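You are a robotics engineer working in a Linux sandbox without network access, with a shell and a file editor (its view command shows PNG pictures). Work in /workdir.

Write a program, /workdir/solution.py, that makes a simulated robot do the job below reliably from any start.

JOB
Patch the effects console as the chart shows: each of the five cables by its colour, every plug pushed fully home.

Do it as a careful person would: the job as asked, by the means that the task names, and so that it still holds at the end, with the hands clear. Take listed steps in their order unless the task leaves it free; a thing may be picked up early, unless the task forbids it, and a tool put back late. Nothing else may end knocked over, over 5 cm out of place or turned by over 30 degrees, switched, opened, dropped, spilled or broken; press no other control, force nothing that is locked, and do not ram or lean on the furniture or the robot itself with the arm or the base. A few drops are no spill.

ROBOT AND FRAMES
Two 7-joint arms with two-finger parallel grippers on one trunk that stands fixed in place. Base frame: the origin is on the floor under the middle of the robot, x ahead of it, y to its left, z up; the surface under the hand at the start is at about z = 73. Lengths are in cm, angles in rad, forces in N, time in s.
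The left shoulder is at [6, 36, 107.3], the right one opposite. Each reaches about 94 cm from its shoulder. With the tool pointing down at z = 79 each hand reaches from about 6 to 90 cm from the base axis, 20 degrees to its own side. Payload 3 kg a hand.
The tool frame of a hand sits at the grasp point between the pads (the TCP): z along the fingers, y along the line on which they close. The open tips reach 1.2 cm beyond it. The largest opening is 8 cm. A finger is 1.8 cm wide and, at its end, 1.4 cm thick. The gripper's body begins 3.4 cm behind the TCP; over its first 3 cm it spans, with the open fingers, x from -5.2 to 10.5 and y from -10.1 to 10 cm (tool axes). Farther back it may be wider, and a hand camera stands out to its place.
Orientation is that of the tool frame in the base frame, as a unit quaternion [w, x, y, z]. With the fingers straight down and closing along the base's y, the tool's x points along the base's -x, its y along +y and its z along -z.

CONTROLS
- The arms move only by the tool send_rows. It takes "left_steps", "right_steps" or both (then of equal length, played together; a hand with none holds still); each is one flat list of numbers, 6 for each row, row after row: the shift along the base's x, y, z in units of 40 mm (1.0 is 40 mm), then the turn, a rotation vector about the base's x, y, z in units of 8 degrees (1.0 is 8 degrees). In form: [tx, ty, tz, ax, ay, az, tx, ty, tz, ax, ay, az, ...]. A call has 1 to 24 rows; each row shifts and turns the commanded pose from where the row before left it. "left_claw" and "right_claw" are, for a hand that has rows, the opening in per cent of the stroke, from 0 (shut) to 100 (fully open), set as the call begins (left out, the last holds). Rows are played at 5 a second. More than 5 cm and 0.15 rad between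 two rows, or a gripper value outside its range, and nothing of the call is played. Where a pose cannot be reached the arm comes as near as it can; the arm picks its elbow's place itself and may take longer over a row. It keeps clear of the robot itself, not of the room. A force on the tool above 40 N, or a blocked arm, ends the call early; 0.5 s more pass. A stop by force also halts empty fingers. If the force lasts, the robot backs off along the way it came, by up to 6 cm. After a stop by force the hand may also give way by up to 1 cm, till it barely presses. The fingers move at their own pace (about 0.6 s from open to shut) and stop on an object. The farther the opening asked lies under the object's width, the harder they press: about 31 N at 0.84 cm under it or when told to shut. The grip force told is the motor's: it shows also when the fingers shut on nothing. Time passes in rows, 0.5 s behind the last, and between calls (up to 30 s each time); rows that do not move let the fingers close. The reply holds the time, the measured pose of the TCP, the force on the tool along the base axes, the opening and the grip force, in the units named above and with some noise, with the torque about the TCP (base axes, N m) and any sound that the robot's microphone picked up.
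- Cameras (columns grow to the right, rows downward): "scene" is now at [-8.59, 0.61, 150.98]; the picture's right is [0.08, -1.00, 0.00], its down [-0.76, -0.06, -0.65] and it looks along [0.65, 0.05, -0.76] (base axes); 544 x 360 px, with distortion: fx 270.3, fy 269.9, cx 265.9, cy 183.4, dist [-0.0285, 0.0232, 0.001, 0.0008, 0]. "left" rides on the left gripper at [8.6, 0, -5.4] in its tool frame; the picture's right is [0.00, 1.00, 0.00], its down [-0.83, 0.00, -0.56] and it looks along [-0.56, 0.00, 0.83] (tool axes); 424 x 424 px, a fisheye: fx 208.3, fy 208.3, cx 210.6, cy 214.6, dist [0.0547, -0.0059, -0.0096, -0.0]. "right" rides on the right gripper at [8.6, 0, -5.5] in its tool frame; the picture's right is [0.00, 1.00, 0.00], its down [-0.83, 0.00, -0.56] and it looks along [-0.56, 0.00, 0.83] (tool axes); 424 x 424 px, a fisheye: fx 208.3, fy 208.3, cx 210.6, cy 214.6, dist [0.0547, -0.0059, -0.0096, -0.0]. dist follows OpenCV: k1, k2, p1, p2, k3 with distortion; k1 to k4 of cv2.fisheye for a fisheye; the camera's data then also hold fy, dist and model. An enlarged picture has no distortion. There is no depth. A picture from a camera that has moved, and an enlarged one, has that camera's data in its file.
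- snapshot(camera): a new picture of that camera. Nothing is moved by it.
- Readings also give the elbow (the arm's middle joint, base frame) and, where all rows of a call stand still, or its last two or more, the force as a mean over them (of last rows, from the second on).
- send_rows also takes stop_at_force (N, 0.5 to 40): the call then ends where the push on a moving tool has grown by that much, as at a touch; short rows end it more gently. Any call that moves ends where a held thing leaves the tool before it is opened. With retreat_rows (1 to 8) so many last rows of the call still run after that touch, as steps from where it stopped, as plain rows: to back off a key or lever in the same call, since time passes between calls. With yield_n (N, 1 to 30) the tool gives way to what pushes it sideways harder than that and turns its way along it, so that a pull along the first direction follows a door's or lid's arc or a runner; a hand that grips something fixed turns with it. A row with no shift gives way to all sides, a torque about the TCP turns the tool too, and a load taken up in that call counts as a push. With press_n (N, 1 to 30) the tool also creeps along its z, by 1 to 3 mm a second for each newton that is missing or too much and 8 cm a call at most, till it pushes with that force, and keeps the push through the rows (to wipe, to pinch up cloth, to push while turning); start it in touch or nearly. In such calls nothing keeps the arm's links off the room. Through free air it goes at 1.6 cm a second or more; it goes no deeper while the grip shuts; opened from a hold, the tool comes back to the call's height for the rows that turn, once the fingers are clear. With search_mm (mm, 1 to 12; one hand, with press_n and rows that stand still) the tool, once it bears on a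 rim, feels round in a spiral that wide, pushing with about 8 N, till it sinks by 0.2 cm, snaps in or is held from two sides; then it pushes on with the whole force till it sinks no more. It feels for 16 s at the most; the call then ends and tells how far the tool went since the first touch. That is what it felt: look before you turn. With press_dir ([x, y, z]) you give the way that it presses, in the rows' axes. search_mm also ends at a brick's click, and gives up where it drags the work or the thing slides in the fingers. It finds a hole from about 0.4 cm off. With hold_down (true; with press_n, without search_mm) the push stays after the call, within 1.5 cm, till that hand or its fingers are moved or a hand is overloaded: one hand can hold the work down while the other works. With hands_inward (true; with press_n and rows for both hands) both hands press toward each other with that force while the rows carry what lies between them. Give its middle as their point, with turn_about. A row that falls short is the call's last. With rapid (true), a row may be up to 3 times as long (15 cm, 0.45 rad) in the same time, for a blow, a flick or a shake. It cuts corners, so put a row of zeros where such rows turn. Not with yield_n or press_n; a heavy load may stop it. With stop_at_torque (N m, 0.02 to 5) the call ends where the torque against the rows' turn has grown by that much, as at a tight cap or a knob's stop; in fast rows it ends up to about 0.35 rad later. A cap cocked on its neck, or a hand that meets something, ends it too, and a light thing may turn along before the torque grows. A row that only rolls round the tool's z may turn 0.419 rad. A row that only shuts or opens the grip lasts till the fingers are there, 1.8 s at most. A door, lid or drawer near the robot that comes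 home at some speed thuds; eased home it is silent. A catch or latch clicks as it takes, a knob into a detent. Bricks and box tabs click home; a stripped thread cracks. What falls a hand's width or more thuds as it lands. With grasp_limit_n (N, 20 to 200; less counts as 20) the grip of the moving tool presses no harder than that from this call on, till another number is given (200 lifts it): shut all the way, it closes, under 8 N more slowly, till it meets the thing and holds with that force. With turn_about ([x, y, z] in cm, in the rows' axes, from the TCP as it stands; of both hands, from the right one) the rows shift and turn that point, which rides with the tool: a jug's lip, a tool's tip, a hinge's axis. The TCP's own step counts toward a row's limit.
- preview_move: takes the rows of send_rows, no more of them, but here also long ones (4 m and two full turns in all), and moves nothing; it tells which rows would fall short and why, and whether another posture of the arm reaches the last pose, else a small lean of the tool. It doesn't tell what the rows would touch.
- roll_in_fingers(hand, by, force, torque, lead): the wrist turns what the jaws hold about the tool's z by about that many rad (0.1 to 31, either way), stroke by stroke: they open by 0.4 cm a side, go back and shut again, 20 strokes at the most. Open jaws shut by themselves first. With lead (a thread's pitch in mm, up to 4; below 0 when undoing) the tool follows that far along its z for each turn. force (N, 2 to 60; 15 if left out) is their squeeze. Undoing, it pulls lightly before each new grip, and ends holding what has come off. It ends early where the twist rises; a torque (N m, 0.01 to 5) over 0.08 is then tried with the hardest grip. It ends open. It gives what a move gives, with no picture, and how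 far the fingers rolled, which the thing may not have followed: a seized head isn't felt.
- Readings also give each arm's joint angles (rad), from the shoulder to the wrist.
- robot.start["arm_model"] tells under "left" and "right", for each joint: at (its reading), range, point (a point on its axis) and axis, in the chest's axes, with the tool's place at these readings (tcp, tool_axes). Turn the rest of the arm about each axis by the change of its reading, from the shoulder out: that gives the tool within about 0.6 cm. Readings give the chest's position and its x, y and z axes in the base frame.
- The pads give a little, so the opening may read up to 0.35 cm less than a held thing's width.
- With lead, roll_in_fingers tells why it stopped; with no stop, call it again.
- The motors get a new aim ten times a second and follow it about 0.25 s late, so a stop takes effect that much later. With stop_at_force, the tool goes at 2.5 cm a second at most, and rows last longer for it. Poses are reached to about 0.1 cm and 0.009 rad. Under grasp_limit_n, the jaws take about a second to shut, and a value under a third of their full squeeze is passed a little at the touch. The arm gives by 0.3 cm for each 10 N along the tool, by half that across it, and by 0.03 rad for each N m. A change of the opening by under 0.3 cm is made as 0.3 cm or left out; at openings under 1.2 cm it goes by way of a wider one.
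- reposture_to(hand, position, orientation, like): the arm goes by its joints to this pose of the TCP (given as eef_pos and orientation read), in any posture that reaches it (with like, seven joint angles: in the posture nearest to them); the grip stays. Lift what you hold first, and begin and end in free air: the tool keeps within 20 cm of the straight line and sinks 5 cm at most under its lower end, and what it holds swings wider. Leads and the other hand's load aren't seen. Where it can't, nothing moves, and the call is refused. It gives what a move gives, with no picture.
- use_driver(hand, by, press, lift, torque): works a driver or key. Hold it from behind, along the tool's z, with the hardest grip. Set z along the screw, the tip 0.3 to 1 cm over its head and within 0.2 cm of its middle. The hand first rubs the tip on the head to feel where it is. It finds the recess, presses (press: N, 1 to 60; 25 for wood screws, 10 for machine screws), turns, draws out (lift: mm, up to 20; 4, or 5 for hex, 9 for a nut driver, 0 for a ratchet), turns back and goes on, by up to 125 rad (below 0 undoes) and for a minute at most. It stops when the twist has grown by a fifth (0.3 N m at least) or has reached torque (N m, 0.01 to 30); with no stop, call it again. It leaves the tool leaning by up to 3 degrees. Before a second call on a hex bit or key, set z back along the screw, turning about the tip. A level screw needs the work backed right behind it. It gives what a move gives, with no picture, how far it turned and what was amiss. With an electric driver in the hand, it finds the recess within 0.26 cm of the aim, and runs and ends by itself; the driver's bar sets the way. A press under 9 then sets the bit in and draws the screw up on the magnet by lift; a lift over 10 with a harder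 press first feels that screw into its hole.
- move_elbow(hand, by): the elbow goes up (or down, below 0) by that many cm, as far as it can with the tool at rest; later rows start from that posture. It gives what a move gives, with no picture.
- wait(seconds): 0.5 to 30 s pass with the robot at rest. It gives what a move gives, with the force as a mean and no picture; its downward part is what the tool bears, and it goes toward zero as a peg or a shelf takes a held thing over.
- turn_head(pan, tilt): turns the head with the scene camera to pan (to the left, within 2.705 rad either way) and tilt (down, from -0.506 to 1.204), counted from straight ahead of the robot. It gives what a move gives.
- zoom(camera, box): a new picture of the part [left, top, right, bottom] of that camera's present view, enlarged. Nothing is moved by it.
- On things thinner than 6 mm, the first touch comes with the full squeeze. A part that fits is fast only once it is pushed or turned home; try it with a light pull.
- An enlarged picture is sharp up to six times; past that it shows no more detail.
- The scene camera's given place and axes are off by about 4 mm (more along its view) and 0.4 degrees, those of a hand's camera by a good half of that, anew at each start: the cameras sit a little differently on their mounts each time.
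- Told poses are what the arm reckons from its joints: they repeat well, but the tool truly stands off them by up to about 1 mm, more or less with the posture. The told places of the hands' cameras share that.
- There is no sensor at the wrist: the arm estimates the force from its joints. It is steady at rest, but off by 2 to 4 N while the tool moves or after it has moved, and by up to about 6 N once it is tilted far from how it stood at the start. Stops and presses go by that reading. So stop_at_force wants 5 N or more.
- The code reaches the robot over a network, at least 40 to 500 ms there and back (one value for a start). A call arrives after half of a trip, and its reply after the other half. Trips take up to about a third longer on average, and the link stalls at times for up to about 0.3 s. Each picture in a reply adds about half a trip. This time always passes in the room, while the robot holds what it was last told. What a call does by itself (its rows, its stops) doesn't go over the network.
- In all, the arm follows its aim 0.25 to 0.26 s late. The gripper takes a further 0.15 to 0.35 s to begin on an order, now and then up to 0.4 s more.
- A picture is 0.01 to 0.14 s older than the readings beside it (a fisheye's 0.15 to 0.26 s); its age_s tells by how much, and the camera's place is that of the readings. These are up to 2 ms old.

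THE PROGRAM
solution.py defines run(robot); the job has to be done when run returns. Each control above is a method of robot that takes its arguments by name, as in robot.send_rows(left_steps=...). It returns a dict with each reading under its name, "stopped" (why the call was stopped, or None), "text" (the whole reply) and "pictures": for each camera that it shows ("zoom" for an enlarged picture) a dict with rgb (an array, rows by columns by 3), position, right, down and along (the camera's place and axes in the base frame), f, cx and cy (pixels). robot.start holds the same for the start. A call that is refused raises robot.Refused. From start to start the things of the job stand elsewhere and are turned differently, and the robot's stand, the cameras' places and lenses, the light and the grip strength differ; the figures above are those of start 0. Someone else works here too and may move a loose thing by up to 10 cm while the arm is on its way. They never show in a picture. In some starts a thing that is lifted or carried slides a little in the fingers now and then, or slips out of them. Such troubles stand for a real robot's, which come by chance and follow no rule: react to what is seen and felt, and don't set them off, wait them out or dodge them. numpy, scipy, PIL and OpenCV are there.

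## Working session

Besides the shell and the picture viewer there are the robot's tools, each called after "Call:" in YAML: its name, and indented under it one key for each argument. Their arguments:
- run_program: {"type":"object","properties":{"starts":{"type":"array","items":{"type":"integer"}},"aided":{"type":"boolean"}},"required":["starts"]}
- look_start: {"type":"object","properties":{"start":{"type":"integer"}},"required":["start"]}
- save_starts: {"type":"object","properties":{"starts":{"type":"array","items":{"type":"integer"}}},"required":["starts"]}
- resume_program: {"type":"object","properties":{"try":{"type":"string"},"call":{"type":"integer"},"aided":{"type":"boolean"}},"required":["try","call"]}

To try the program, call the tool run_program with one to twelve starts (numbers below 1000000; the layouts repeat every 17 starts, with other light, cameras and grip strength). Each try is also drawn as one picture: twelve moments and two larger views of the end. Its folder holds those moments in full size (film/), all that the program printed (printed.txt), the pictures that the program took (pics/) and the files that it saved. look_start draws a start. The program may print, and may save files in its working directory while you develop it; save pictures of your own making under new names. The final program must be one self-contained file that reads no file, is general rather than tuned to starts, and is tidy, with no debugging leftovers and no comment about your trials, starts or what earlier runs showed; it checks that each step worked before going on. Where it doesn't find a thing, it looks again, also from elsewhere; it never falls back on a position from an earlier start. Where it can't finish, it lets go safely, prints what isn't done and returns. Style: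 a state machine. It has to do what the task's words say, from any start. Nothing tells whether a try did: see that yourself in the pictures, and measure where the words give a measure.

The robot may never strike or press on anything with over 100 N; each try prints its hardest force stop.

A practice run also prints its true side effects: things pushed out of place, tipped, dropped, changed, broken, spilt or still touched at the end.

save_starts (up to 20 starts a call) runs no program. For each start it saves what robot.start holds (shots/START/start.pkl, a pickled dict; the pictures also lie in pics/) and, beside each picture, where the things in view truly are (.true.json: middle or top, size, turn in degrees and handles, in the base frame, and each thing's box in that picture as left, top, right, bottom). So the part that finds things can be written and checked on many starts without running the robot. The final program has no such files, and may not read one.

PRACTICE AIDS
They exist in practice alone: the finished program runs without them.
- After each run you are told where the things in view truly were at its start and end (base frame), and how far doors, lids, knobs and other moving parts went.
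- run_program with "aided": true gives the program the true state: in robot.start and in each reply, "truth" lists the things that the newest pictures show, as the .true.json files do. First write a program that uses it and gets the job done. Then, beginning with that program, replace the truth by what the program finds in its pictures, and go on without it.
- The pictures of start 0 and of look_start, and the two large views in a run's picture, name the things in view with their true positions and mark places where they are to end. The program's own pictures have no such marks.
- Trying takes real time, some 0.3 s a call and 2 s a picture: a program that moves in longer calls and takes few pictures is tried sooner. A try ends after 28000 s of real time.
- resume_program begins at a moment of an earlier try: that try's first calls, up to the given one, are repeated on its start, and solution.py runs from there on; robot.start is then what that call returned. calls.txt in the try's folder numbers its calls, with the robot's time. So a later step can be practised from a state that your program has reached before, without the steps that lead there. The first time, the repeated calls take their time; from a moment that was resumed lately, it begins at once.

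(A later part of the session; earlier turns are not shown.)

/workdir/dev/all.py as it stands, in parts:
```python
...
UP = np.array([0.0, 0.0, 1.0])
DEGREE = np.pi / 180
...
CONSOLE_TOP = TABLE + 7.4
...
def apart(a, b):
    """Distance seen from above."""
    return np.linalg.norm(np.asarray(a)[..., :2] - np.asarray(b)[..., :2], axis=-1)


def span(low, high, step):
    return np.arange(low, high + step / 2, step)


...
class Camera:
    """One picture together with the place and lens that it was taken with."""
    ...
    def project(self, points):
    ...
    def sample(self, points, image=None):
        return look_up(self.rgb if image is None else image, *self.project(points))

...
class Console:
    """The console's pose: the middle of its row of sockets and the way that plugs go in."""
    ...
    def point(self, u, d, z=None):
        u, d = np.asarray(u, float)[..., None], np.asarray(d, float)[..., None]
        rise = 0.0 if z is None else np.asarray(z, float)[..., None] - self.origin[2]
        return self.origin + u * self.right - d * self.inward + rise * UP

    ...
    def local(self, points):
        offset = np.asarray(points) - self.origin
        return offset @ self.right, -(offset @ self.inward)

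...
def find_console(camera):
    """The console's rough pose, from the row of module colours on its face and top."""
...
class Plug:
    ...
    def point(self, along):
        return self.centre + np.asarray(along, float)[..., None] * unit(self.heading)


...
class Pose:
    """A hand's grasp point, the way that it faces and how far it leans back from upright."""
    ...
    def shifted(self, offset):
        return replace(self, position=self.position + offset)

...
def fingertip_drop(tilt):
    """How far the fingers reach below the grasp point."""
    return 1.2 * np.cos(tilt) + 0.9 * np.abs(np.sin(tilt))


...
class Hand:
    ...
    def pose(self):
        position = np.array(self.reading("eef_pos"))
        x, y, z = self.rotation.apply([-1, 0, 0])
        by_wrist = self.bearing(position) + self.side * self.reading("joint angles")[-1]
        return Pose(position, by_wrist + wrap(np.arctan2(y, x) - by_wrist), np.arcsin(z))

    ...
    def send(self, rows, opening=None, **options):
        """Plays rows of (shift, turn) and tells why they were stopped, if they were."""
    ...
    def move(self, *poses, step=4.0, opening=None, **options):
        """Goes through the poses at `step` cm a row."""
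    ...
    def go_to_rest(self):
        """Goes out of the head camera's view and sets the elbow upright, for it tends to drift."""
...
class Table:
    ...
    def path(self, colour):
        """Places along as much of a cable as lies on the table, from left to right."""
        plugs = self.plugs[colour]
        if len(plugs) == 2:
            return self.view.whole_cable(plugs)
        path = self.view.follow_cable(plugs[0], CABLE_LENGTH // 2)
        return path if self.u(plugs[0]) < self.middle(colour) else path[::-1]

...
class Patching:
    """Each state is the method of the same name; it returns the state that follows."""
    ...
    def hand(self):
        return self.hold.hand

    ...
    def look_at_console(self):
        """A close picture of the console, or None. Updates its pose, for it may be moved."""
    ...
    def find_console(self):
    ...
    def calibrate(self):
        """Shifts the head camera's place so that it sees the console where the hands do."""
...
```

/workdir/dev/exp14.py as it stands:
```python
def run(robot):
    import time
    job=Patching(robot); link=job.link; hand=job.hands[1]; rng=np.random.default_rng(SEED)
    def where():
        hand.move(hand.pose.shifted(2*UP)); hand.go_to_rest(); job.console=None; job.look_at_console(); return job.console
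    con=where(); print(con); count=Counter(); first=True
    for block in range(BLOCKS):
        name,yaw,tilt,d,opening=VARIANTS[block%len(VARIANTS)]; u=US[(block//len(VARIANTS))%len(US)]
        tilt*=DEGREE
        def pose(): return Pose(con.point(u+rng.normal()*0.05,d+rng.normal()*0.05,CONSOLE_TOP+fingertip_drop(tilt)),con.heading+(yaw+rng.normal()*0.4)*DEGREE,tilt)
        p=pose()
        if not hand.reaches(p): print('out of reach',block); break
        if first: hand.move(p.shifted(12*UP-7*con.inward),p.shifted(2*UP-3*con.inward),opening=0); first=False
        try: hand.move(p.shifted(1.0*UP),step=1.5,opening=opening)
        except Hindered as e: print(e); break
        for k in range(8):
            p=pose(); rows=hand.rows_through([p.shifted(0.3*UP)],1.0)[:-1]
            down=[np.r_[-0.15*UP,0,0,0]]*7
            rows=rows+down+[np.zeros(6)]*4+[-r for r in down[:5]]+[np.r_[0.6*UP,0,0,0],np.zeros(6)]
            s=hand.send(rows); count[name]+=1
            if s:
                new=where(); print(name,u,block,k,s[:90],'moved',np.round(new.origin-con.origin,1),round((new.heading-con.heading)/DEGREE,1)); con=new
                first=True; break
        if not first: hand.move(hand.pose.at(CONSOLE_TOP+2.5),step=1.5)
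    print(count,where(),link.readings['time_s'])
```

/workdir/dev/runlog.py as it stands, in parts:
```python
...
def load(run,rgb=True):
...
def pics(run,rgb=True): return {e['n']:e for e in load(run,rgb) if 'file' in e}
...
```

Call:
resume_program:
  try: "039_start5"
  call: 234
  aided: true

```text
start 5: the program ran to its end; ended at 1377 s after 249 calls; force stops 0; side effects: none; picture: runs/041_start5/film.png
truly, at the start (base frame, cm): red patch cable middle [56.2, 21.1, 73.3]; red patch plug middle [68.9, 20.1, 73.7], turned -108.0 degrees; red patch plug middle [67.1, 14.4, 73.7], turned -108.0 degrees; white patch cable middle [67.9, 38.5, 73.3]; white patch plug middle [80.6, 39.3, 73.7], turned -100.0 degrees; white patch plug middle [79.5, 33.4, 73.7], turned -100.0 degrees; green patch cable middle [55.8, -12.6, 73.3]; green patch plug middle [66.7, -6.0, 73.7], turned -73.0 degrees; green patch plug middle [68.5, -11.8, 73.7], turned -73.0 degrees; purple patch cable middle [54.7, 5.5, 73.3]; purple patch plug middle [67.0, 8.9, 73.7], turned -88.0 degrees; purple patch plug middle [67.1, 2.9, 73.7], turned -88.0 degrees; orange patch cable middle [63.3, -25.8, 73.3]; orange patch plug middle [76.0, -24.6, 73.7], turned -99.0 degrees; orange patch plug middle [75.1, -30.6, 73.7], turned -99.0 degrees; effects console middle [80.8, 4.1, 76.7], turned -92.0 degrees
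truly, at the end (base frame, cm): red patch cable middle [60.1, 24.9, 74.4]; red patch plug middle [75.2, 26.3, 77.0], turned -92.0 degrees; red patch plug middle [67.2, 14.2, 73.7], turned -123.0 degrees; white patch cable middle [67.9, 38.5, 73.3]; white patch plug middle [80.6, 39.3, 73.7], turned -100.0 degrees; white patch plug middle [79.5, 33.4, 73.7], turned -100.0 degrees; green patch cable middle [52.0, -20.4, 73.5]; green patch plug middle [64.3, -17.2, 73.7], turned -92.0 degrees; green patch plug middle [64.3, -26.0, 73.7], turned -102.0 degrees; purple patch cable middle [61.8, -3.2, 75.5]; purple patch plug middle [74.2, 2.3, 77.0], turned -92.0 degrees; purple patch plug middle [73.7, -9.6, 77.0], turned -92.0 degrees; orange patch cable middle [63.3, -25.7, 73.3]; orange patch plug middle [76.0, -24.6, 73.7], turned -99.0 degrees; orange patch plug middle [75.1, -30.6, 73.7], turned -99.0 degrees
Console(origin=array([77.44854189,  4.34226975, 77.00083892]), heading=np.float64(-0.03650385332201664))
Counter({'A': 192}) Console(origin=array([77.45245364,  4.34744674, 77.00083238]), heading=np.float64(-0.036702209911788033)) 1376.1
```

```bash
cd /workdir; grep calibrate runs/039_start5/notes.txt; sed -i 's/    con=where(); print(con)/    job.head_shift=np.array(SHIFT); con=where(); print(con)/' dev/exp14.py
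S=$(grep -o 'shift \[.*\]' runs/039_start5/notes.txt | head -1 | cut -c7-); (cat dev/all.py; echo "SHIFT=$S; SEED=1; BLOCKS=20; US=[12,12,20]; VARIANTS=[('A',0,18,-2.3,0)]"; cat dev/exp14.py) > solution.py
```

```text
8-13 t27 calibrate -> SURVEY shift [-1.99, -0.07, 0.0]
```

Call:
resume_program:
  try: "039_start5"
  call: 234
  aided: true

```text
start 5: the program ran to its end; ended at 698 s after 76 calls; force stops 1, the hardest at 68 N; side effects: none; picture: runs/042_start5/film.png
truly, at the start (base frame, cm): red patch cable middle [56.2, 21.1, 73.3]; red patch plug middle [68.9, 20.1, 73.7], turned -108.0 degrees; red patch plug middle [67.1, 14.4, 73.7], turned -108.0 degrees; white patch cable middle [67.9, 38.5, 73.3]; white patch plug middle [80.6, 39.3, 73.7], turned -100.0 degrees; white patch plug middle [79.5, 33.4, 73.7], turned -100.0 degrees; green patch cable middle [55.8, -12.6, 73.3]; green patch plug middle [66.7, -6.0, 73.7], turned -73.0 degrees; green patch plug middle [68.5, -11.8, 73.7], turned -73.0 degrees; purple patch cable middle [54.7, 5.5, 73.3]; purple patch plug middle [67.0, 8.9, 73.7], turned -88.0 degrees; purple patch plug middle [67.1, 2.9, 73.7], turned -88.0 degrees; orange patch cable middle [63.3, -25.8, 73.3]; orange patch plug middle [76.0, -24.6, 73.7], turned -99.0 degrees; orange patch plug middle [75.1, -30.6, 73.7], turned -99.0 degrees; effects console middle [80.8, 4.1, 76.7], turned -92.0 degrees
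truly, at the end (base frame, cm): red patch cable middle [61.0, 24.0, 74.5]; red patch plug middle [76.5, 25.3, 77.0], turned -84.0 degrees; red patch plug middle [67.3, 14.0, 73.7], turned -123.0 degrees; white patch cable middle [67.9, 38.5, 73.3]; white patch plug middle [80.6, 39.3, 73.7], turned -100.0 degrees; white patch plug middle [79.5, 33.4, 73.7], turned -100.0 degrees; green patch cable middle [52.0, -20.4, 73.5]; green patch plug middle [64.3, -17.2, 73.7], turned -92.0 degrees; green patch plug middle [64.3, -26.0, 73.7], turned -102.0 degrees; purple patch cable middle [67.7, -6.0, 75.5]; purple patch plug middle [79.0, 1.4, 77.0], turned -84.0 degrees; purple patch plug middle [80.4, -10.5, 77.0], turned -84.0 degrees; orange patch cable middle [63.3, -25.7, 73.3]; orange patch plug middle [76.0, -24.6, 73.7], turned -99.0 degrees; orange patch plug middle [75.1, -30.6, 73.7], turned -99.0 degrees
Console(origin=array([75.45820774,  4.27157751, 77.00084046]), heading=np.float64(-0.03650957473717567))
A 20 2 0 stopped in row 12 (right hand): the force on the tool passed its limit at 68 N (the readin moved [ 4.7 -0.7 -0. ] 8.5
out of reach 7
Counter({'A': 49}) Console(origin=array([80.10551581,  3.54047333, 77.00081888]), heading=np.float64(0.1123072884710581)) 697.5
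```

```bash
cd /workdir; python - <<'E'
import sys; sys.path.insert(0,'dev')
import runlog,cv2,numpy as np
P=runlog.pics('039_start5')
ks=sorted(P)[:8]; print([(k,P[k]['state'],P[k]['cam'],P[k]['kind'],P[k]['pic']['rgb'].shape) for k in ks])
ims=[]
for k in ks[:5]:
    i=P[k]['pic']['rgb'][...,::-1].copy(); 
    if k!=ks[1]: ims.append(cv2.resize(i,None,fx=1.5,fy=1.5,interpolation=cv2.INTER_CUBIC))
H=max(i.shape[0] for i in ims); W=max(i.shape[1] for i in ims)
o=np.zeros((2*H,2*W,3),np.uint8)
for k,i in enumerate(ims[:4]): o[(k//2)*H:(k//2)*H+i.shape[0],(k%2)*W:(k%2)*W+i.shape[1]]=i
cv2.imwrite('/tmp/m.png',o); print(H,W)
E
```

```text
[(5, 'find_console', 'scene', 'scene', (360, 544, 3)), (6, 'find_console', 'scene', 'zoom', (358, 544, 3)), (7, 'read_chart', 'scene', 'zoom', (358, 544, 3)), (9, 'calibrate', 'left', 'left', (424, 424, 3)), (12, 'calibrate', 'right', 'right', (424, 424, 3)), (14, 'survey', 'scene', 'zoom', (358, 544, 3)), (15, 'survey', 'scene', 'zoom', (358, 544, 3)), (16, 'survey', 'scene', 'zoom', (358, 544, 3))]
636 816
```

View /tmp/m.png

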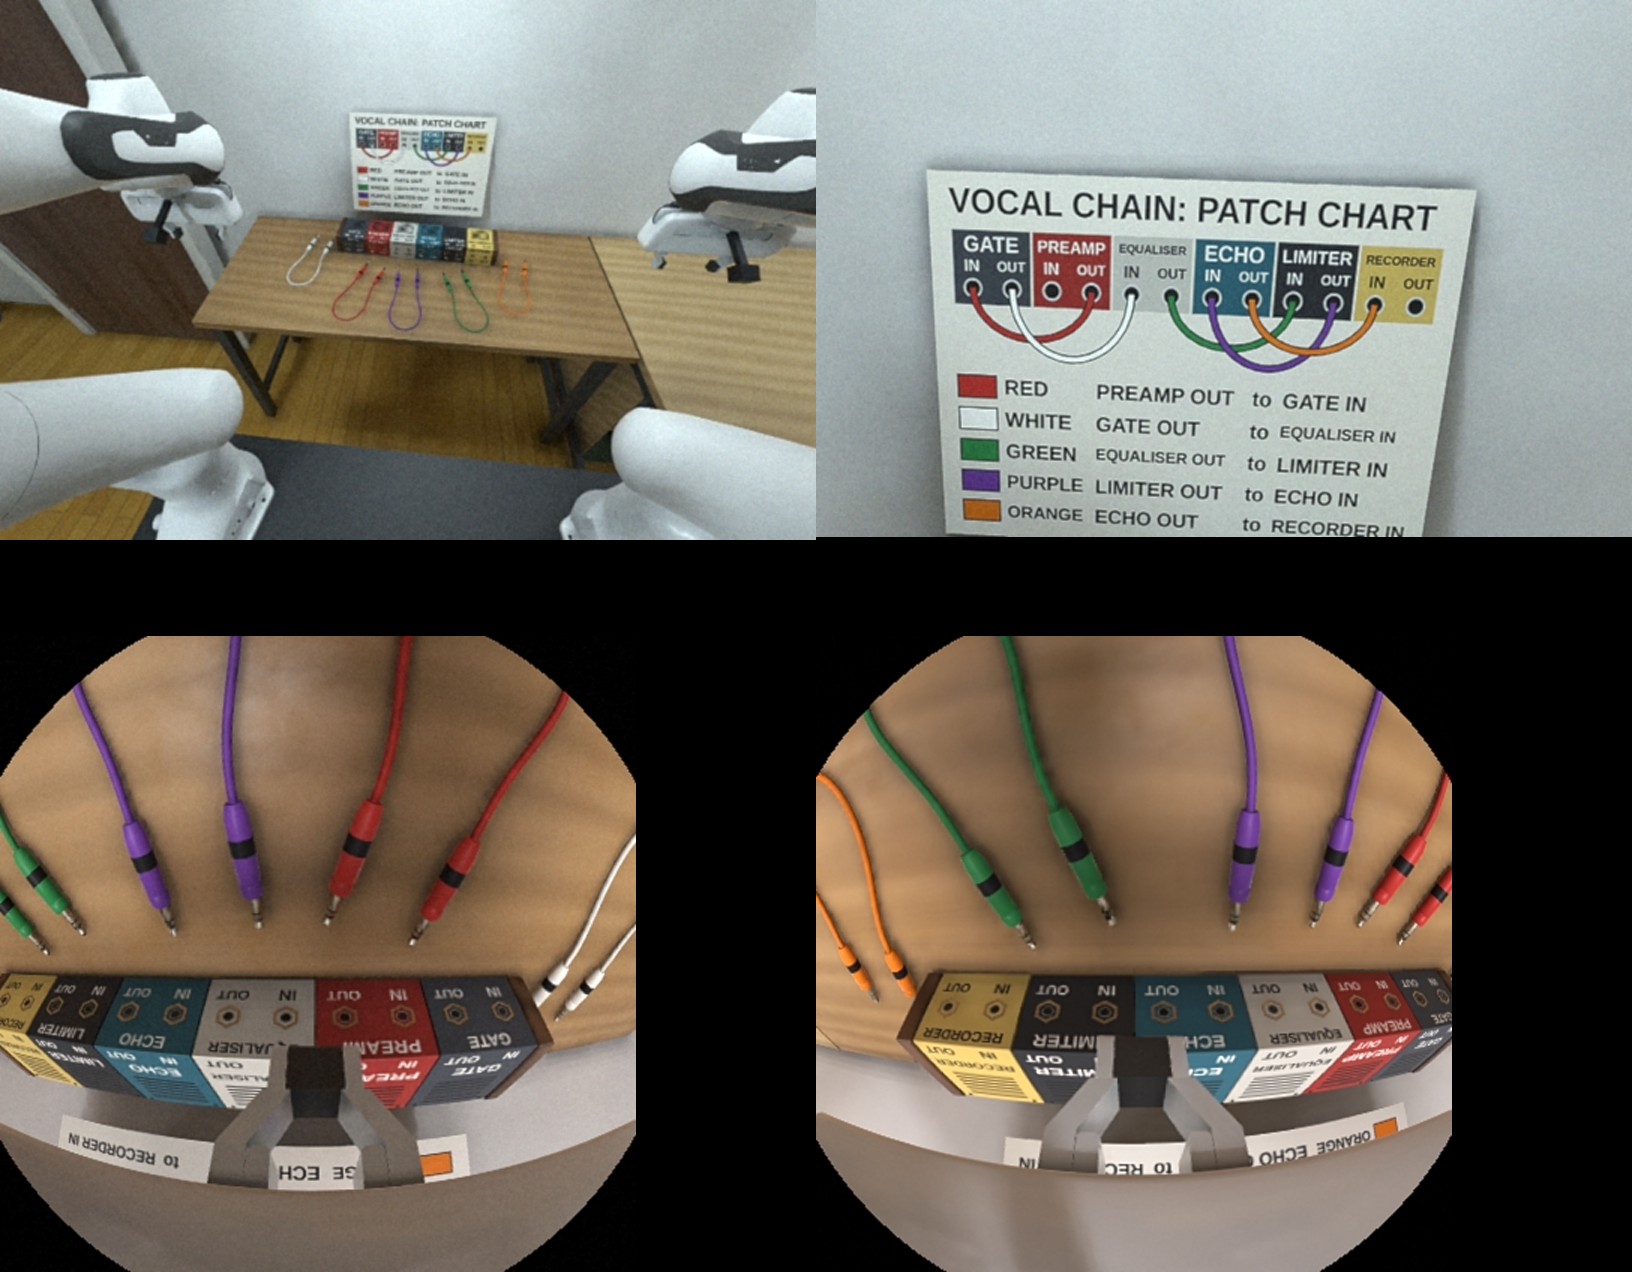

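```bash
cd /workdir; python - <<'E'
import sys; sys.path.insert(0,'dev')
import runlog,numpy as np
from all import *
P=runlog.pics('039_start5'); L,R=Camera(P[9]['pic']),Camera(P[12]['pic'])
con=Console(np.array([75.55,4.28,77.]),-2.1*DEGREE)
for a,b in (((67,480),(189,503)),((465,499),(587,467))):
    f=lambda p: np.r_[np.array(L.project(p))-np.array(a)/1.5,np.array(R.project(p))-np.array(b)/1.5]
    r=optimize.least_squares(f,con.point(0,-8,88)); print(con.local(r.x),r.x[2],r.fun.round(1))
E
python - <<'E'
import json,glob
for f in sorted(glob.glob('/workdir/shots/*/pics/*scene.true.json'))[:20]:
    T=json.load(open(f)); T=T if isinstance(T,list) else T.get('things',T)
    print(f.split('/')[3],[(x['name'],x.get('centre'),x.get('yaw'),x.get('size')) for x in T if 'patch' not in x['name']])
E
```

```text
(np.float64(20.560895333216493), np.float64(-13.70756119884031)) 83.04828942110498 [ 0.4 -1.4 -0.2  1.2]
(np.float64(-21.416938675716526), np.float64(-10.620908347798247)) 83.40200876902564 [-0.2 -1.2  0.4  1.4]
0 [('effects console', [74.1, 3.0, 76.7], -88.0, [51.2, 10.4, 7.4])]
1 [('effects console', [71.3, 8.3, 76.7], -88.0, [51.2, 10.4, 7.4])]
10 [('effects console', [77.6, 7.5, 76.7], -88.0, [51.2, 10.4, 7.4])]
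11 [('effects console', [76.4, 2.3, 76.7], -89.0, [51.2, 10.4, 7.4])]
12 [('effects console', [72.1, 14.0, 76.7], -88.0, [51.2, 10.4, 7.4])]
13 [('effects console', [76.8, 3.9, 76.7], -92.0, [51.2, 10.4, 7.4])]
14 [('effects console', [78.8, -1.9, 76.7], -86.0, [51.2, 10.4, 7.4])]
15 [('effects console', [82.9, 11.9, 76.7], -88.0, [51.2, 10.4, 7.4])]
16 [('effects console', [70.6, -6.7, 76.7], -88.0, [51.2, 10.4, 7.4])]
2 [('effects console', [71.3, -11.3, 76.7], -89.0, [51.2, 10.4, 7.4])]
3 []
4 [('effects console', [77.8, 2.7, 76.7], -89.0, [51.2, 10.4, 7.4])]
5 [('effects console', [80.8, 4.1, 76.7], -92.0, [51.2, 10.4, 7.4])]
6 [('effects console', [78.4, -5.8, 76.7], -96.0, [51.2, 10.4, 7.4])]
7 [('effects console', [79.5, -3.0, 76.7], -92.0, [51.2, 10.4, 7.4])]
8 [('effects console', [80.3, 1.7, 76.7], -90.0, [51.2, 10.4, 7.4])]
9 [('effects console', [75.1, -2.6, 76.7], -85.0, [51.2, 10.4, 7.4])]
```

```bash
cd /workdir; ls dev/data | tr '\n' ' '; python - <<'E'
import sys,glob,re; sys.path.insert(0,'dev')
import runlog,numpy as np,cv2
from all import *
best={}
for f in sorted(glob.glob('dev/data/03*.pkl')+glob.glob('dev/data/02*.pkl')):
    run=f.split('/')[-1][:-4]; best[int(run.split('start')[1])%17]=run
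ims=[]
for lay in sorted(best):
    L=runlog.load(best[lay]); T=[e for e in L if e['state']=='table'][0]
    e=[e for e in L if e['state']=='survey' and 'pic' in e][0]
    cam=Camera(e['pic'],T['shift']); con=Console(*T['console'])
    u,d=np.meshgrid(span(-30,30,0.125),span(-22,0,0.125))
    im=cam.sample(con.point(u,d,83.2)).astype(np.uint8)[...,::-1].copy()
    for dd in (-20,-15,-10,-5):
        y=int((dd+22)/0.125); im[y,::3]=(0,0,255); cv2.putText(im,str(dd),(0,y),0,0.4,(0,0,255),1)
    cv2.putText(im,f"L{lay}",(430,14),0,0.5,(0,0,255),2); ims.append(im)
while len(ims)%3: ims.append(0*ims[0])
cv2.imwrite('/tmp/m.png',np.vstack([np.hstack(ims[k:k+3]) for k in range(0,len(ims),3)])); print(best)
E
```

```text
021_start0.pkl 021_start1.pkl 021_start10.pkl 021_start12.pkl 021_start13.pkl 021_start14.pkl 021_start15.pkl 021_start16.pkl 021_start27.pkl 021_start3.pkl 021_start4.pkl 021_start6.pkl 022_start0.pkl 022_start10.pkl 022_start14.pkl 022_start3.pkl 022_start40.pkl 022_start43.pkl 022_start50.pkl 022_start8.pkl 035_start10.pkl 035_start14.pkl 035_start16.pkl 035_start2.pkl 035_start3.pkl 035_start8.pkl 036_start102.pkl 036_start103.pkl 036_start106.pkl 036_start107.pkl 036_start108.pkl 036_start109.pkl 036_start111.pkl 036_start113.pkl 036_start114.pkl 036_start115.pkl 036_start117.pkl 039_start1.pkl 039_start107.pkl 039_start108.pkl 039_start113.pkl 039_start114.pkl 039_start115.pkl 039_start15.pkl 039_start5.pkl {0: '036_start102', 1: '039_start1', 10: '035_start10', 12: '039_start114', 13: '039_start115', 14: '035_start14', 15: '039_start15', 16: '035_start16', 3: '035_start3', 4: '036_start106', 6: '039_start108', 9: '036_start111', 8: '035_start8', 2: '035_start2', 5: '039_start5', 7: '036_start109', 11: '039_start113'}
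```

View /tmp/m.png

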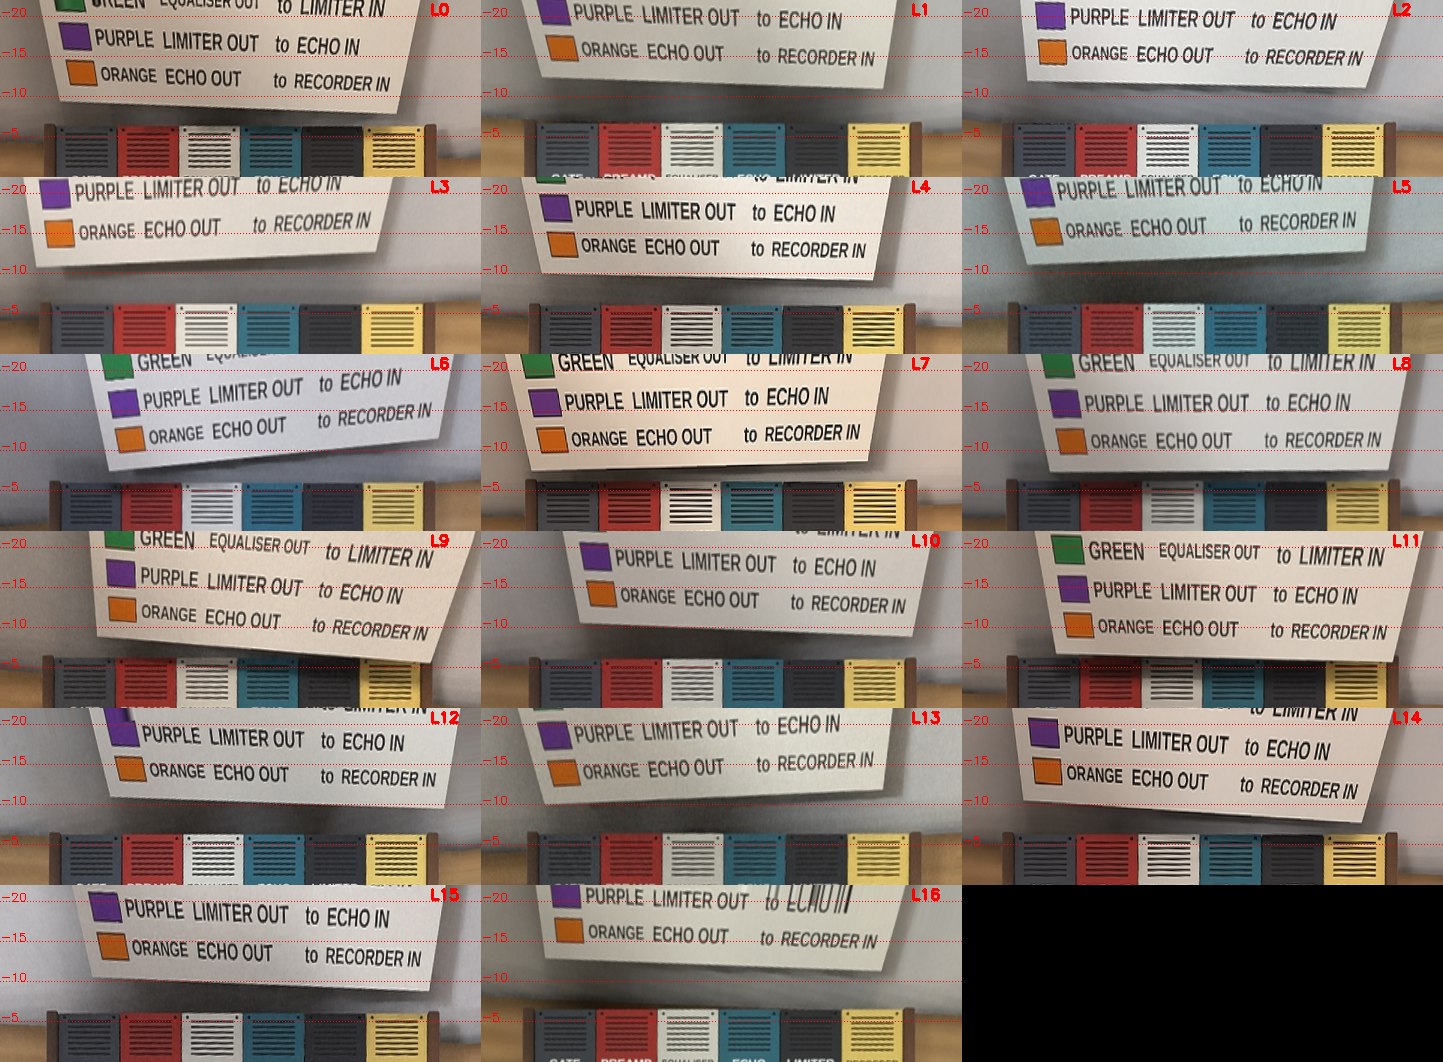

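```bash
cd /workdir; sed -i 's/    job.head_shift=np.array(SHIFT); con=where(); print(con)/    job.find_console(); job.calibrate(); con=where()/' dev/exp14.py
(cat dev/all.py; echo "SEED=None; BLOCKS=32; US=[12,20]; VARIANTS=[('B',0,32,-3.6,0),('G',12,18,-2.3,0),('H',0,32,-1.9,0),('A',0,18,-2.3,0)]"; cat dev/exp14.py) > solution.py
```

```text
(no output)
```

Call:
run_program:
  starts: [5,107,13,115,22,30]
  aided: true

```text
start 5: the program ran to its end; ended at 182 s after 69 calls; force stops 4, the hardest at 83 N; side effects: none; picture: runs/043_start5/film.png
truly, at the start (base frame, cm): red patch cable middle [56.2, 21.1, 73.3]; red patch plug middle [68.9, 20.1, 73.7], turned -108.0 degrees; red patch plug middle [67.1, 14.4, 73.7], turned -108.0 degrees; white patch cable middle [67.9, 38.5, 73.3]; white patch plug middle [80.6, 39.3, 73.7], turned -100.0 degrees; white patch plug middle [79.5, 33.4, 73.7], turned -100.0 degrees; green patch cable middle [55.8, -12.6, 73.3]; green patch plug middle [66.7, -6.0, 73.7], turned -73.0 degrees; green patch plug middle [68.5, -11.8, 73.7], turned -73.0 degrees; purple patch cable middle [54.7, 5.5, 73.3]; purple patch plug middle [67.0, 8.9, 73.7], turned -88.0 degrees; purple patch plug middle [67.1, 2.9, 73.7], turned -88.0 degrees; orange patch cable middle [63.3, -25.8, 73.3]; orange patch plug middle [76.0, -24.6, 73.7], turned -99.0 degrees; orange patch plug middle [75.1, -30.6, 73.7], turned -99.0 degrees; effects console middle [80.8, 4.1, 76.7], turned -92.0 degrees
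truly, at the end (base frame, cm): red patch cable middle [56.2, 21.1, 73.3]; red patch plug middle [68.9, 20.1, 73.7], turned -108.0 degrees; red patch plug middle [67.1, 14.4, 73.7], turned -108.0 degrees; white patch cable middle [67.9, 38.5, 73.3]; white patch plug middle [80.6, 39.3, 73.7], turned -100.0 degrees; white patch plug middle [79.5, 33.4, 73.7], turned -100.0 degrees; green patch cable middle [55.8, -12.6, 73.3]; green patch plug middle [66.7, -6.0, 73.7], turned -73.0 degrees; green patch plug middle [68.5, -11.8, 73.7], turned -73.0 degrees; purple patch cable middle [54.7, 5.5, 73.3]; purple patch plug middle [67.0, 8.9, 73.7], turned -88.0 degrees; purple patch plug middle [67.1, 2.9, 73.7], turned -88.0 degrees; orange patch cable middle [63.3, -25.8, 73.3]; orange patch plug middle [76.0, -24.6, 73.7], turned -99.0 degrees; orange patch plug middle [75.1, -30.6, 73.7], turned -99.0 degrees
G 12 1 0 stopped in row 7 (right hand): the force on the tool passed its limit at 40 N (the reading moved [-0. -0.  0.] -0.0
A 12 3 0 stopped in row 6 (right hand): the force on the tool passed its limit at 40 N (the reading moved [-0.  0.  0.] -0.0
B 20 4 4 stopped in row 13 (right hand): the force on the tool passed its limit at 83 N (the readin moved [ 5.8 -0.4  0. ] 8.5
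stopped in row 4 (right hand): the force on the tool passed its limit at 40 N (the readings are from after the stop); the commanded pose is now the measured one
Counter({'B': 13, 'H': 8, 'G': 1, 'A': 1}) Console(origin=array([81.20155149,  3.8633872 , 77.00124507]), heading=np.float64(0.11117039238358935)) 180.7

start 107: the program ran to its end; ended at 1224 s after 355 calls; force stops 9, the hardest at 40 N; side effects: none; picture: runs/043_start107/film.png
truly, at the start (base frame, cm): red patch cable middle [56.2, 21.1, 73.3]; red patch plug middle [68.9, 20.1, 73.7], turned -108.0 degrees; red patch plug middle [67.1, 14.4, 73.7], turned -108.0 degrees; white patch cable middle [67.9, 38.5, 73.3]; white patch plug middle [80.6, 39.3, 73.7], turned -100.0 degrees; white patch plug middle [79.5, 33.4, 73.7], turned -100.0 degrees; green patch cable middle [55.8, -12.6, 73.3]; green patch plug middle [66.7, -6.0, 73.7], turned -73.0 degrees; green patch plug middle [68.5, -11.8, 73.7], turned -73.0 degrees; purple patch cable middle [54.7, 5.5, 73.3]; purple patch plug middle [67.0, 8.9, 73.7], turned -88.0 degrees; purple patch plug middle [67.1, 2.9, 73.7], turned -88.0 degrees; orange patch cable middle [63.3, -25.8, 73.3]; orange patch plug middle [76.0, -24.6, 73.7], turned -99.0 degrees; orange patch plug middle [75.1, -30.6, 73.7], turned -99.0 degrees; effects console middle [80.8, 4.1, 76.7], turned -92.0 degrees
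truly, at the end (base frame, cm): red patch cable middle [56.2, 21.1, 73.3]; red patch plug middle [68.9, 20.1, 73.7], turned -108.0 degrees; red patch plug middle [67.1, 14.4, 73.7], turned -108.0 degrees; white patch cable middle [67.9, 38.5, 73.3]; white patch plug middle [80.6, 39.3, 73.7], turned -100.0 degrees; white patch plug middle [79.5, 33.4, 73.7], turned -100.0 degrees; green patch cable middle [55.8, -12.6, 73.3]; green patch plug middle [66.7, -6.0, 73.7], turned -73.0 degrees; green patch plug middle [68.5, -11.8, 73.7], turned -73.0 degrees; purple patch cable middle [54.7, 5.5, 73.3]; purple patch plug middle [67.0, 8.9, 73.7], turned -88.0 degrees; purple patch plug middle [67.1, 2.9, 73.7], turned -88.0 degrees; orange patch cable middle [63.3, -25.8, 73.3]; orange patch plug middle [76.0, -24.6, 73.7], turned -99.0 degrees; orange patch plug middle [75.1, -30.6, 73.7], turned -99.0 degrees
A 12 3 3 stopped in row 6 (right hand): the force on the tool passed its limit at 40 N (the reading moved [-0.  0. -0.] -0.0
G 20 13 0 stopped in row 6 (right hand): the force on the tool passed its limit at 40 N (the reading moved [ 0. -0.  0.] -0.0
A 20 15 2 stopped in row 7 (right hand): the force on the tool passed its limit at 40 N (the reading moved [ 0. -0. -0.] 0.0
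H 12 18 7 stopped in row 6 (right hand): the force on the tool passed its limit at 40 N (the reading moved [-0.  0.  0.] 0.0
B 20 20 0 stopped in row 6 (right hand): the force on the tool passed its limit at 40 N (the reading moved [ 0.  0. -0.] -0.0
A 20 23 6 stopped in row 7 (right hand): the force on the tool passed its limit at 40 N (the reading moved [ 0. -0. -0.] -0.0
B 12 24 6 stopped in row 6 (right hand): the force on the tool passed its limit at 40 N (the reading moved [0. 0. 0.] 0.0
A 12 27 6 stopped in row 6 (right hand): the force on the tool passed its limit at 40 N (the reading moved [-0. -0. -0.] 0.0
B 20 28 7 stopped in row 6 (right hand): the force on the tool passed its limit at 40 N (the reading moved [ 0. -0.  0.] -0.0
Counter({'H': 64, 'G': 57, 'B': 56, 'A': 53}) Console(origin=array([76.06572427,  4.1651674 , 77.00124912]), heading=np.float64(-0.04173664836008513)) 1223.5

start 13: the program ran to its end; ended at 1204 s after 352 calls; force stops 9, the hardest at 68 N; side effects: none; picture: runs/043_start13/film.png
truly, at the start (base frame, cm): red patch cable middle [50.3, 20.8, 73.6]; red patch plug middle [63.1, 18.9, 73.7], turned -113.0 degrees; red patch plug middle [60.5, 13.4, 73.7], turned -110.0 degrees; white patch cable middle [51.4, 25.4, 73.3]; white patch plug middle [62.5, 31.6, 73.7], turned -75.0 degrees; white patch plug middle [64.1, 25.8, 73.7], turned -75.0 degrees; green patch cable middle [50.4, -15.2, 73.3]; green patch plug middle [60.1, -7.1, 73.7], turned -65.0 degrees; green patch plug middle [62.9, -12.4, 73.7], turned -64.0 degrees; purple patch cable middle [51.2, -3.3, 73.3]; purple patch plug middle [59.4, 6.4, 73.7], turned -54.0 degrees; purple patch plug middle [63.0, 1.6, 73.7], turned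 -54.0 degrees; orange patch cable middle [51.8, -18.2, 73.7]; orange patch plug middle [65.4, -19.1, 73.7], turned -104.0 degrees; orange patch plug middle [61.7, -24.8, 73.7], turned -105.0 degrees; effects console middle [76.8, 3.9, 76.7], turned -92.0 degrees
truly, at the end (base frame, cm): red patch cable middle [50.3, 20.8, 73.6]; red patch plug middle [63.1, 18.9, 73.7], turned -113.0 degrees; red patch plug middle [60.5, 13.4, 73.7], turned -110.0 degrees; white patch cable middle [51.4, 25.4, 73.3]; white patch plug middle [62.5, 31.6, 73.7], turned -75.0 degrees; white patch plug middle [64.1, 25.8, 73.7], turned -75.0 degrees; green patch cable middle [50.4, -15.2, 73.3]; green patch plug middle [60.1, -7.1, 73.7], turned -65.0 degrees; green patch plug middle [62.9, -12.4, 73.7], turned -64.0 degrees; purple patch cable middle [51.2, -3.3, 73.3]; purple patch plug middle [59.4, 6.4, 73.7], turned -54.0 degrees; purple patch plug middle [63.0, 1.6, 73.7], turned -54.0 degrees; orange patch cable middle [51.8, -18.2, 73.7]; orange patch plug middle [65.4, -19.1, 73.7], turned -104.0 degrees; orange patch plug middle [61.7, -24.8, 73.7], turned -105.0 degrees
G 12 1 1 stopped in row 6 (right hand): the force on the tool passed its limit at 40 N (the reading moved [-0.  0.  0.] -0.0
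A 12 3 5 stopped in row 6 (right hand): the force on the tool passed its limit at 40 N (the reading moved [ 0.  0. -0.] 0.0
B 20 4 2 stopped in row 13 (right hand): the force on the tool passed its limit at 68 N (the readin moved [ 2.4 10.3  0. ] -3.5
H 20 6 6 stopped in row 6 (right hand): the force on the tool passed its limit at 40 N (the reading moved [ 0. -0. -0.] -0.0
G 12 9 3 stopped in row 7 (right hand): the force on the tool passed its limit at 40 N (the reading moved [-0.  0.  0.] 0.0
A 12 11 3 stopped in row 7 (right hand): the force on the tool passed its limit at 40 N (the reading moved [ 0. -0.  0.] 0.0
G 20 21 3 stopped in row 6 (right hand): the force on the tool passed its limit at 40 N (the reading moved [ 0.  0. -0.] -0.0
B 20 28 6 stopped in row 6 (right hand): the force on the tool passed its limit at 40 N (the reading moved [ 0. -0.  0.] 0.0
A 20 31 5 stopped in row 6 (right hand): the force on the tool passed its limit at 40 N (the reading moved [ 0.  0. -0.] -0.0
Counter({'H': 63, 'B': 58, 'A': 56, 'G': 50}) Console(origin=array([73.88019773, 14.33643261, 77.00104355]), heading=np.float64(-0.10635300482083654)) 1203.4

start 115: the program ran to its end; ended at 1274 s after 344 calls; force stops 5, the hardest at 40 N; side effects: none; picture: runs/043_start115/film.png
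truly, at the start (base frame, cm): red patch cable middle [50.3, 20.8, 73.6]; red patch plug middle [63.1, 18.9, 73.7], turned -113.0 degrees; red patch plug middle [60.5, 13.4, 73.7], turned -110.0 degrees; white patch cable middle [51.4, 25.4, 73.3]; white patch plug middle [62.5, 31.6, 73.7], turned -75.0 degrees; white patch plug middle [64.1, 25.8, 73.7], turned -75.0 degrees; green patch cable middle [50.4, -15.2, 73.3]; green patch plug middle [60.1, -7.1, 73.7], turned -65.0 degrees; green patch plug middle [62.9, -12.4, 73.7], turned -64.0 degrees; purple patch cable middle [51.2, -3.3, 73.3]; purple patch plug middle [59.4, 6.4, 73.7], turned -54.0 degrees; purple patch plug middle [63.0, 1.6, 73.7], turned -54.0 degrees; orange patch cable middle [51.8, -18.2, 73.7]; orange patch plug middle [65.4, -19.1, 73.7], turned -104.0 degrees; orange patch plug middle [61.7, -24.8, 73.7], turned -105.0 degrees; effects console middle [76.8, 3.9, 76.7], turned -92.0 degrees
truly, at the end (base frame, cm): red patch cable middle [50.3, 20.8, 73.6]; red patch plug middle [63.1, 18.9, 73.7], turned -113.0 degrees; red patch plug middle [60.5, 13.4, 73.7], turned -110.0 degrees; white patch cable middle [51.4, 25.4, 73.3]; white patch plug middle [62.5, 31.6, 73.7], turned -75.0 degrees; white patch plug middle [64.1, 25.8, 73.7], turned -75.0 degrees; green patch cable middle [50.4, -15.2, 73.3]; green patch plug middle [60.1, -7.1, 73.7], turned -65.0 degrees; green patch plug middle [62.9, -12.4, 73.7], turned -64.0 degrees; purple patch cable middle [51.2, -3.3, 73.3]; purple patch plug middle [59.4, 6.4, 73.7], turned -54.0 degrees; purple patch plug middle [63.0, 1.6, 73.7], turned -54.0 degrees; orange patch cable middle [51.8, -18.2, 73.7]; orange patch plug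 middle [65.4, -19.1, 73.7], turned -104.0 degrees; orange patch plug middle [61.7, -24.8, 73.7], turned -105.0 degrees
B 20 4 3 stopped in row 6 (right hand): the force on the tool passed its limit at 40 N (the reading moved [ 0.  0. -0.] 0.0
G 20 13 2 stopped in row 7 (right hand): the force on the tool passed its limit at 40 N (the reading moved [ 0.  0. -0.] -0.0
A 20 15 1 stopped in row 6 (right hand): the force on the tool passed its limit at 40 N (the reading moved [-0. -0.  0.] -0.0
A 12 19 7 stopped in row 6 (right hand): the force on the tool passed its limit at 40 N (the reading moved [-0.  0.  0.] 0.0
A 12 27 1 stopped in row 6 (right hand): the force on the tool passed its limit at 40 N (the reading moved [ 0.  0. -0.] 0.0
Counter({'H': 64, 'B': 60, 'G': 59, 'A': 52}) Console(origin=array([71.54155017,  4.02411824, 77.00120543]), heading=np.float64(-0.03971467694030896)) 1272.6

start 22: the program ran to its end; ended at 984 s after 299 calls; force stops 8, the hardest at 74 N; side effects: none; picture: runs/043_start22/film.png
truly, at the start (base frame, cm): red patch cable middle [56.2, 21.1, 73.3]; red patch plug middle [68.9, 20.1, 73.7], turned -108.0 degrees; red patch plug middle [67.1, 14.4, 73.7], turned -108.0 degrees; white patch cable middle [67.9, 38.5, 73.3]; white patch plug middle [80.6, 39.3, 73.7], turned -100.0 degrees; white patch plug middle [79.5, 33.4, 73.7], turned -100.0 degrees; green patch cable middle [55.8, -12.6, 73.3]; green patch plug middle [66.7, -6.0, 73.7], turned -73.0 degrees; green patch plug middle [68.5, -11.8, 73.7], turned -73.0 degrees; purple patch cable middle [54.7, 5.5, 73.3]; purple patch plug middle [67.0, 8.9, 73.7], turned -88.0 degrees; purple patch plug middle [67.1, 2.9, 73.7], turned -88.0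 degrees; orange patch cable middle [63.3, -25.8, 73.3]; orange patch plug middle [76.0, -24.6, 73.7], turned -99.0 degrees; orange patch plug middle [75.1, -30.6, 73.7], turned -99.0 degrees
truly, at the end (base frame, cm): red patch cable middle [56.2, 21.1, 73.3]; red patch plug middle [68.9, 20.1, 73.7], turned -108.0 degrees; red patch plug middle [67.1, 14.4, 73.7], turned -108.0 degrees; white patch cable middle [67.9, 38.5, 73.3]; white patch plug middle [80.6, 39.3, 73.7], turned -100.0 degrees; white patch plug middle [79.5, 33.4, 73.7], turned -100.0 degrees; green patch cable middle [55.8, -12.6, 73.3]; green patch plug middle [66.7, -6.0, 73.7], turned -73.0 degrees; green patch plug middle [68.5, -11.8, 73.7], turned -73.0 degrees; purple patch cable middle [54.7, 5.5, 73.3]; purple patch plug middle [67.0, 8.9, 73.7], turned -88.0 degrees; purple patch plug middle [67.1, 2.9, 73.7], turned -88.0 degrees; orange patch cable middle [63.3, -25.8, 73.3]; orange patch plug middle [76.0, -24.6, 73.7], turned -99.0 degrees; orange patch plug middle [75.1, -30.6, 73.7], turned -99.0 degrees
B 20 4 4 stopped in row 5 (right hand): the force on the tool passed its limit at 40 N (the reading moved [ 0. -0.  0.] -0.0
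B 12 8 4 stopped in row 6 (right hand): the force on the tool passed its limit at 40 N (the reading moved [-0.  0. -0.] 0.0
A 12 11 3 stopped in row 6 (right hand): the force on the tool passed its limit at 40 N (the reading moved [ 0. -0.  0.] 0.0
G 20 13 6 stopped in row 6 (right hand): the force on the tool passed its limit at 40 N (the reading moved [ 0. -0.  0.] -0.0
B 12 16 3 stopped in row 6 (right hand): the force on the tool passed its limit at 40 N (the reading moved [ 0. -0. -0.] -0.0
G 12 17 1 stopped in row 6 (right hand): the force on the tool passed its limit at 40 N (the reading moved [-0.  0. -0.] 0.0
H 20 22 1 stopped in row 8 (right hand): the force on the tool passed its limit at 74 N (the reading moved [ 4.1 -0.7  0. ] 10.1
G 12 25 7 stopped in row 5 (right hand): the force on the tool passed its limit at 40 N (the reading moved [-0.  0. -0.] -0.0
out of reach 27
Counter({'H': 50, 'G': 49, 'B': 46, 'A': 44}) Console(origin=array([79.72669164,  3.56143814, 77.00001207]), heading=np.float64(0.145232908752013)) 983.2

start 30: the program ran to its end; ended at 1323 s after 355 calls; force stops 8, the hardest at 40 N; side effects: none; picture: runs/043_start30/film.png
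truly, at the start (base frame, cm): red patch cable middle [50.3, 20.8, 73.6]; red patch plug middle [63.1, 18.9, 73.7], turned -113.0 degrees; red patch plug middle [60.5, 13.3, 73.7], turned -110.0 degrees; white patch cable middle [51.4, 25.4, 73.3]; white patch plug middle [62.5, 31.6, 73.7], turned -75.0 degrees; white patch plug middle [64.1, 25.8, 73.7], turned -75.0 degrees; green patch cable middle [50.4, -15.2, 73.3]; green patch plug middle [60.1, -7.2, 73.7], turned -65.0 degrees; green patch plug middle [62.9, -12.4, 73.7], turned -64.0 degrees; purple patch cable middle [51.2, -3.3, 73.3]; purple patch plug middle [59.4, 6.4, 73.7], turned -54.0 degrees; purple patch plug middle [63.0, 1.5, 73.7], turned -54.0 degrees; orange patch cable middle [51.8, -18.2, 73.7]; orange patch plug middle [65.4, -19.1, 73.7], turned -104.0 degrees; orange patch plug middle [61.7, -24.8, 73.7], turned -105.0 degrees; effects console middle [76.8, 3.8, 76.7], turned -93.0 degrees
truly, at the end (base frame, cm): red patch cable middle [50.3, 20.8, 73.6]; red patch plug middle [63.1, 18.9, 73.7], turned -113.0 degrees; red patch plug middle [60.5, 13.3, 73.7], turned -110.0 degrees; white patch cable middle [51.4, 25.4, 73.3]; white patch plug middle [62.5, 31.6, 73.7], turned -75.0 degrees; white patch plug middle [64.1, 25.8, 73.7], turned -75.0 degrees; green patch cable middle [50.4, -15.2, 73.3]; green patch plug middle [60.1, -7.2, 73.7], turned -65.0 degrees; green patch plug middle [62.9, -12.4, 73.7], turned -64.0 degrees; purple patch cable middle [51.2, -3.3, 73.3]; purple patch plug middle [59.4, 6.4, 73.7], turned -54.0 degrees; purple patch plug middle [63.0, 1.5, 73.7], turned -54.0 degrees; orange patch cable middle [51.8, -18.2, 73.7]; orange patch plug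 middle [65.4, -19.1, 73.7], turned -104.0 degrees; orange patch plug middle [61.7, -24.8, 73.7], turned -105.0 degrees
B 12 0 7 stopped in row 6 (right hand): the force on the tool passed its limit at 40 N (the reading moved [ 0. -0.  0.] 0.0
B 20 4 6 stopped in row 6 (right hand): the force on the tool passed its limit at 40 N (the reading moved [0. 0. 0.] -0.0
G 20 5 1 stopped in row 6 (right hand): the force on the tool passed its limit at 40 N (the reading moved [ 0.  0. -0.] 0.0
A 12 11 2 stopped in row 6 (right hand): the force on the tool passed its limit at 40 N (the reading moved [0. 0. 0.] 0.0
G 20 13 0 stopped in row 6 (right hand): the force on the tool passed its limit at 40 N (the reading moved [ 0. -0.  0.] -0.0
A 20 15 7 stopped in row 6 (right hand): the force on the tool passed its limit at 40 N (the reading moved [ 0.  0. -0.] -0.0
A 12 19 1 stopped in row 6 (right hand): the force on the tool passed its limit at 40 N (the reading moved [-0. -0.  0.] 0.0
G 20 29 7 stopped in row 5 (right hand): the force on the tool passed its limit at 40 N (the reading moved [ 0.  0. -0.] 0.0
Counter({'H': 64, 'B': 63, 'A': 53, 'G': 51}) Console(origin=array([71.99723213,  3.93524079, 77.00119747]), heading=np.float64(-0.04742148956859379)) 1321.3
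```

```bash
cd /workdir; cat > dev/exp15.py <<'E'

def run(robot):
    job=Patching(robot); link=job.link; hand=job.hands[1]; rng=np.random.default_rng()
    job.find_console(); job.calibrate(); job.look_at_console(); con=job.console
    count=Counter(); tilt=18*DEGREE; first=True; offset=rng.integers(len(VARIANTS))
    for block in range(BLOCKS):
        name,us,roll,force=VARIANTS[(block+offset)%len(VARIANTS)]; u=rng.choice(us); roll*=DEGREE
        p=Pose(con.point(u,-2.3,CONSOLE_TOP+fingertip_drop(tilt)+1.2*abs(roll)),con.heading,tilt)
        if first: hand.move(p.shifted(12*UP-7*con.inward),p.shifted(2*UP-3*con.inward),opening=0); first=False
        hand.move(p.shifted(1.0*UP),step=3)
        hand.send([np.r_[-0.3*UP,0.5*roll*con.inward]]*2)
        stops=[]; 
        def go(rows):
            s=hand.send(rows)
            if s: stops.append((s[:80],hand.force))
            return s
        Z=np.zeros(6); depth=force/33+0.45
        s=go([np.r_[-0.09*UP,0,0,0]]*6+[Z]*3)
        steps=(depth-0.54)/3
        s=s or go(([np.r_[-steps*UP,0,0,0]]+[Z]*6)*3)
        for k in range(3):
            rows=[]
            for j in range(2):
                w=rng.normal(size=3)*[0.06,0.03,0.08]; w[2]=abs(w[2]); rows+=[np.r_[w,0,0,0]]+[Z]*5+[np.r_[-w,0,0,0]]+[Z]*5
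            s=s or go(rows)
        load=hand.force[2]; count[name]+=1
        if not s: count[name+'load']=round(load)
        hand.send([np.r_[0.4*UP,0,0,0]]*5)
        if s and 'at 40 N' not in s:
            hand.move(hand.pose.shifted(2*UP)); hand.go_to_rest(); job.console=None; job.look_at_console(); new=job.console; first=True
            print('KICK',name,u,block,stops,np.round(new.origin-con.origin,1),round((new.heading-con.heading)/DEGREE,1))
            if apart(new.origin,con.origin)>1: break
        elif s: count[name+'stop']+=1
    print(dict(count))
E
(cat dev/all.py; echo "BLOCKS=39; VARIANTS=[('base',[12,20],0,27),('roll',[12,20],8,27),('mid',[0,4],0,27)]"; cat dev/exp15.py) > solution.py
```

```text
(no output)
```

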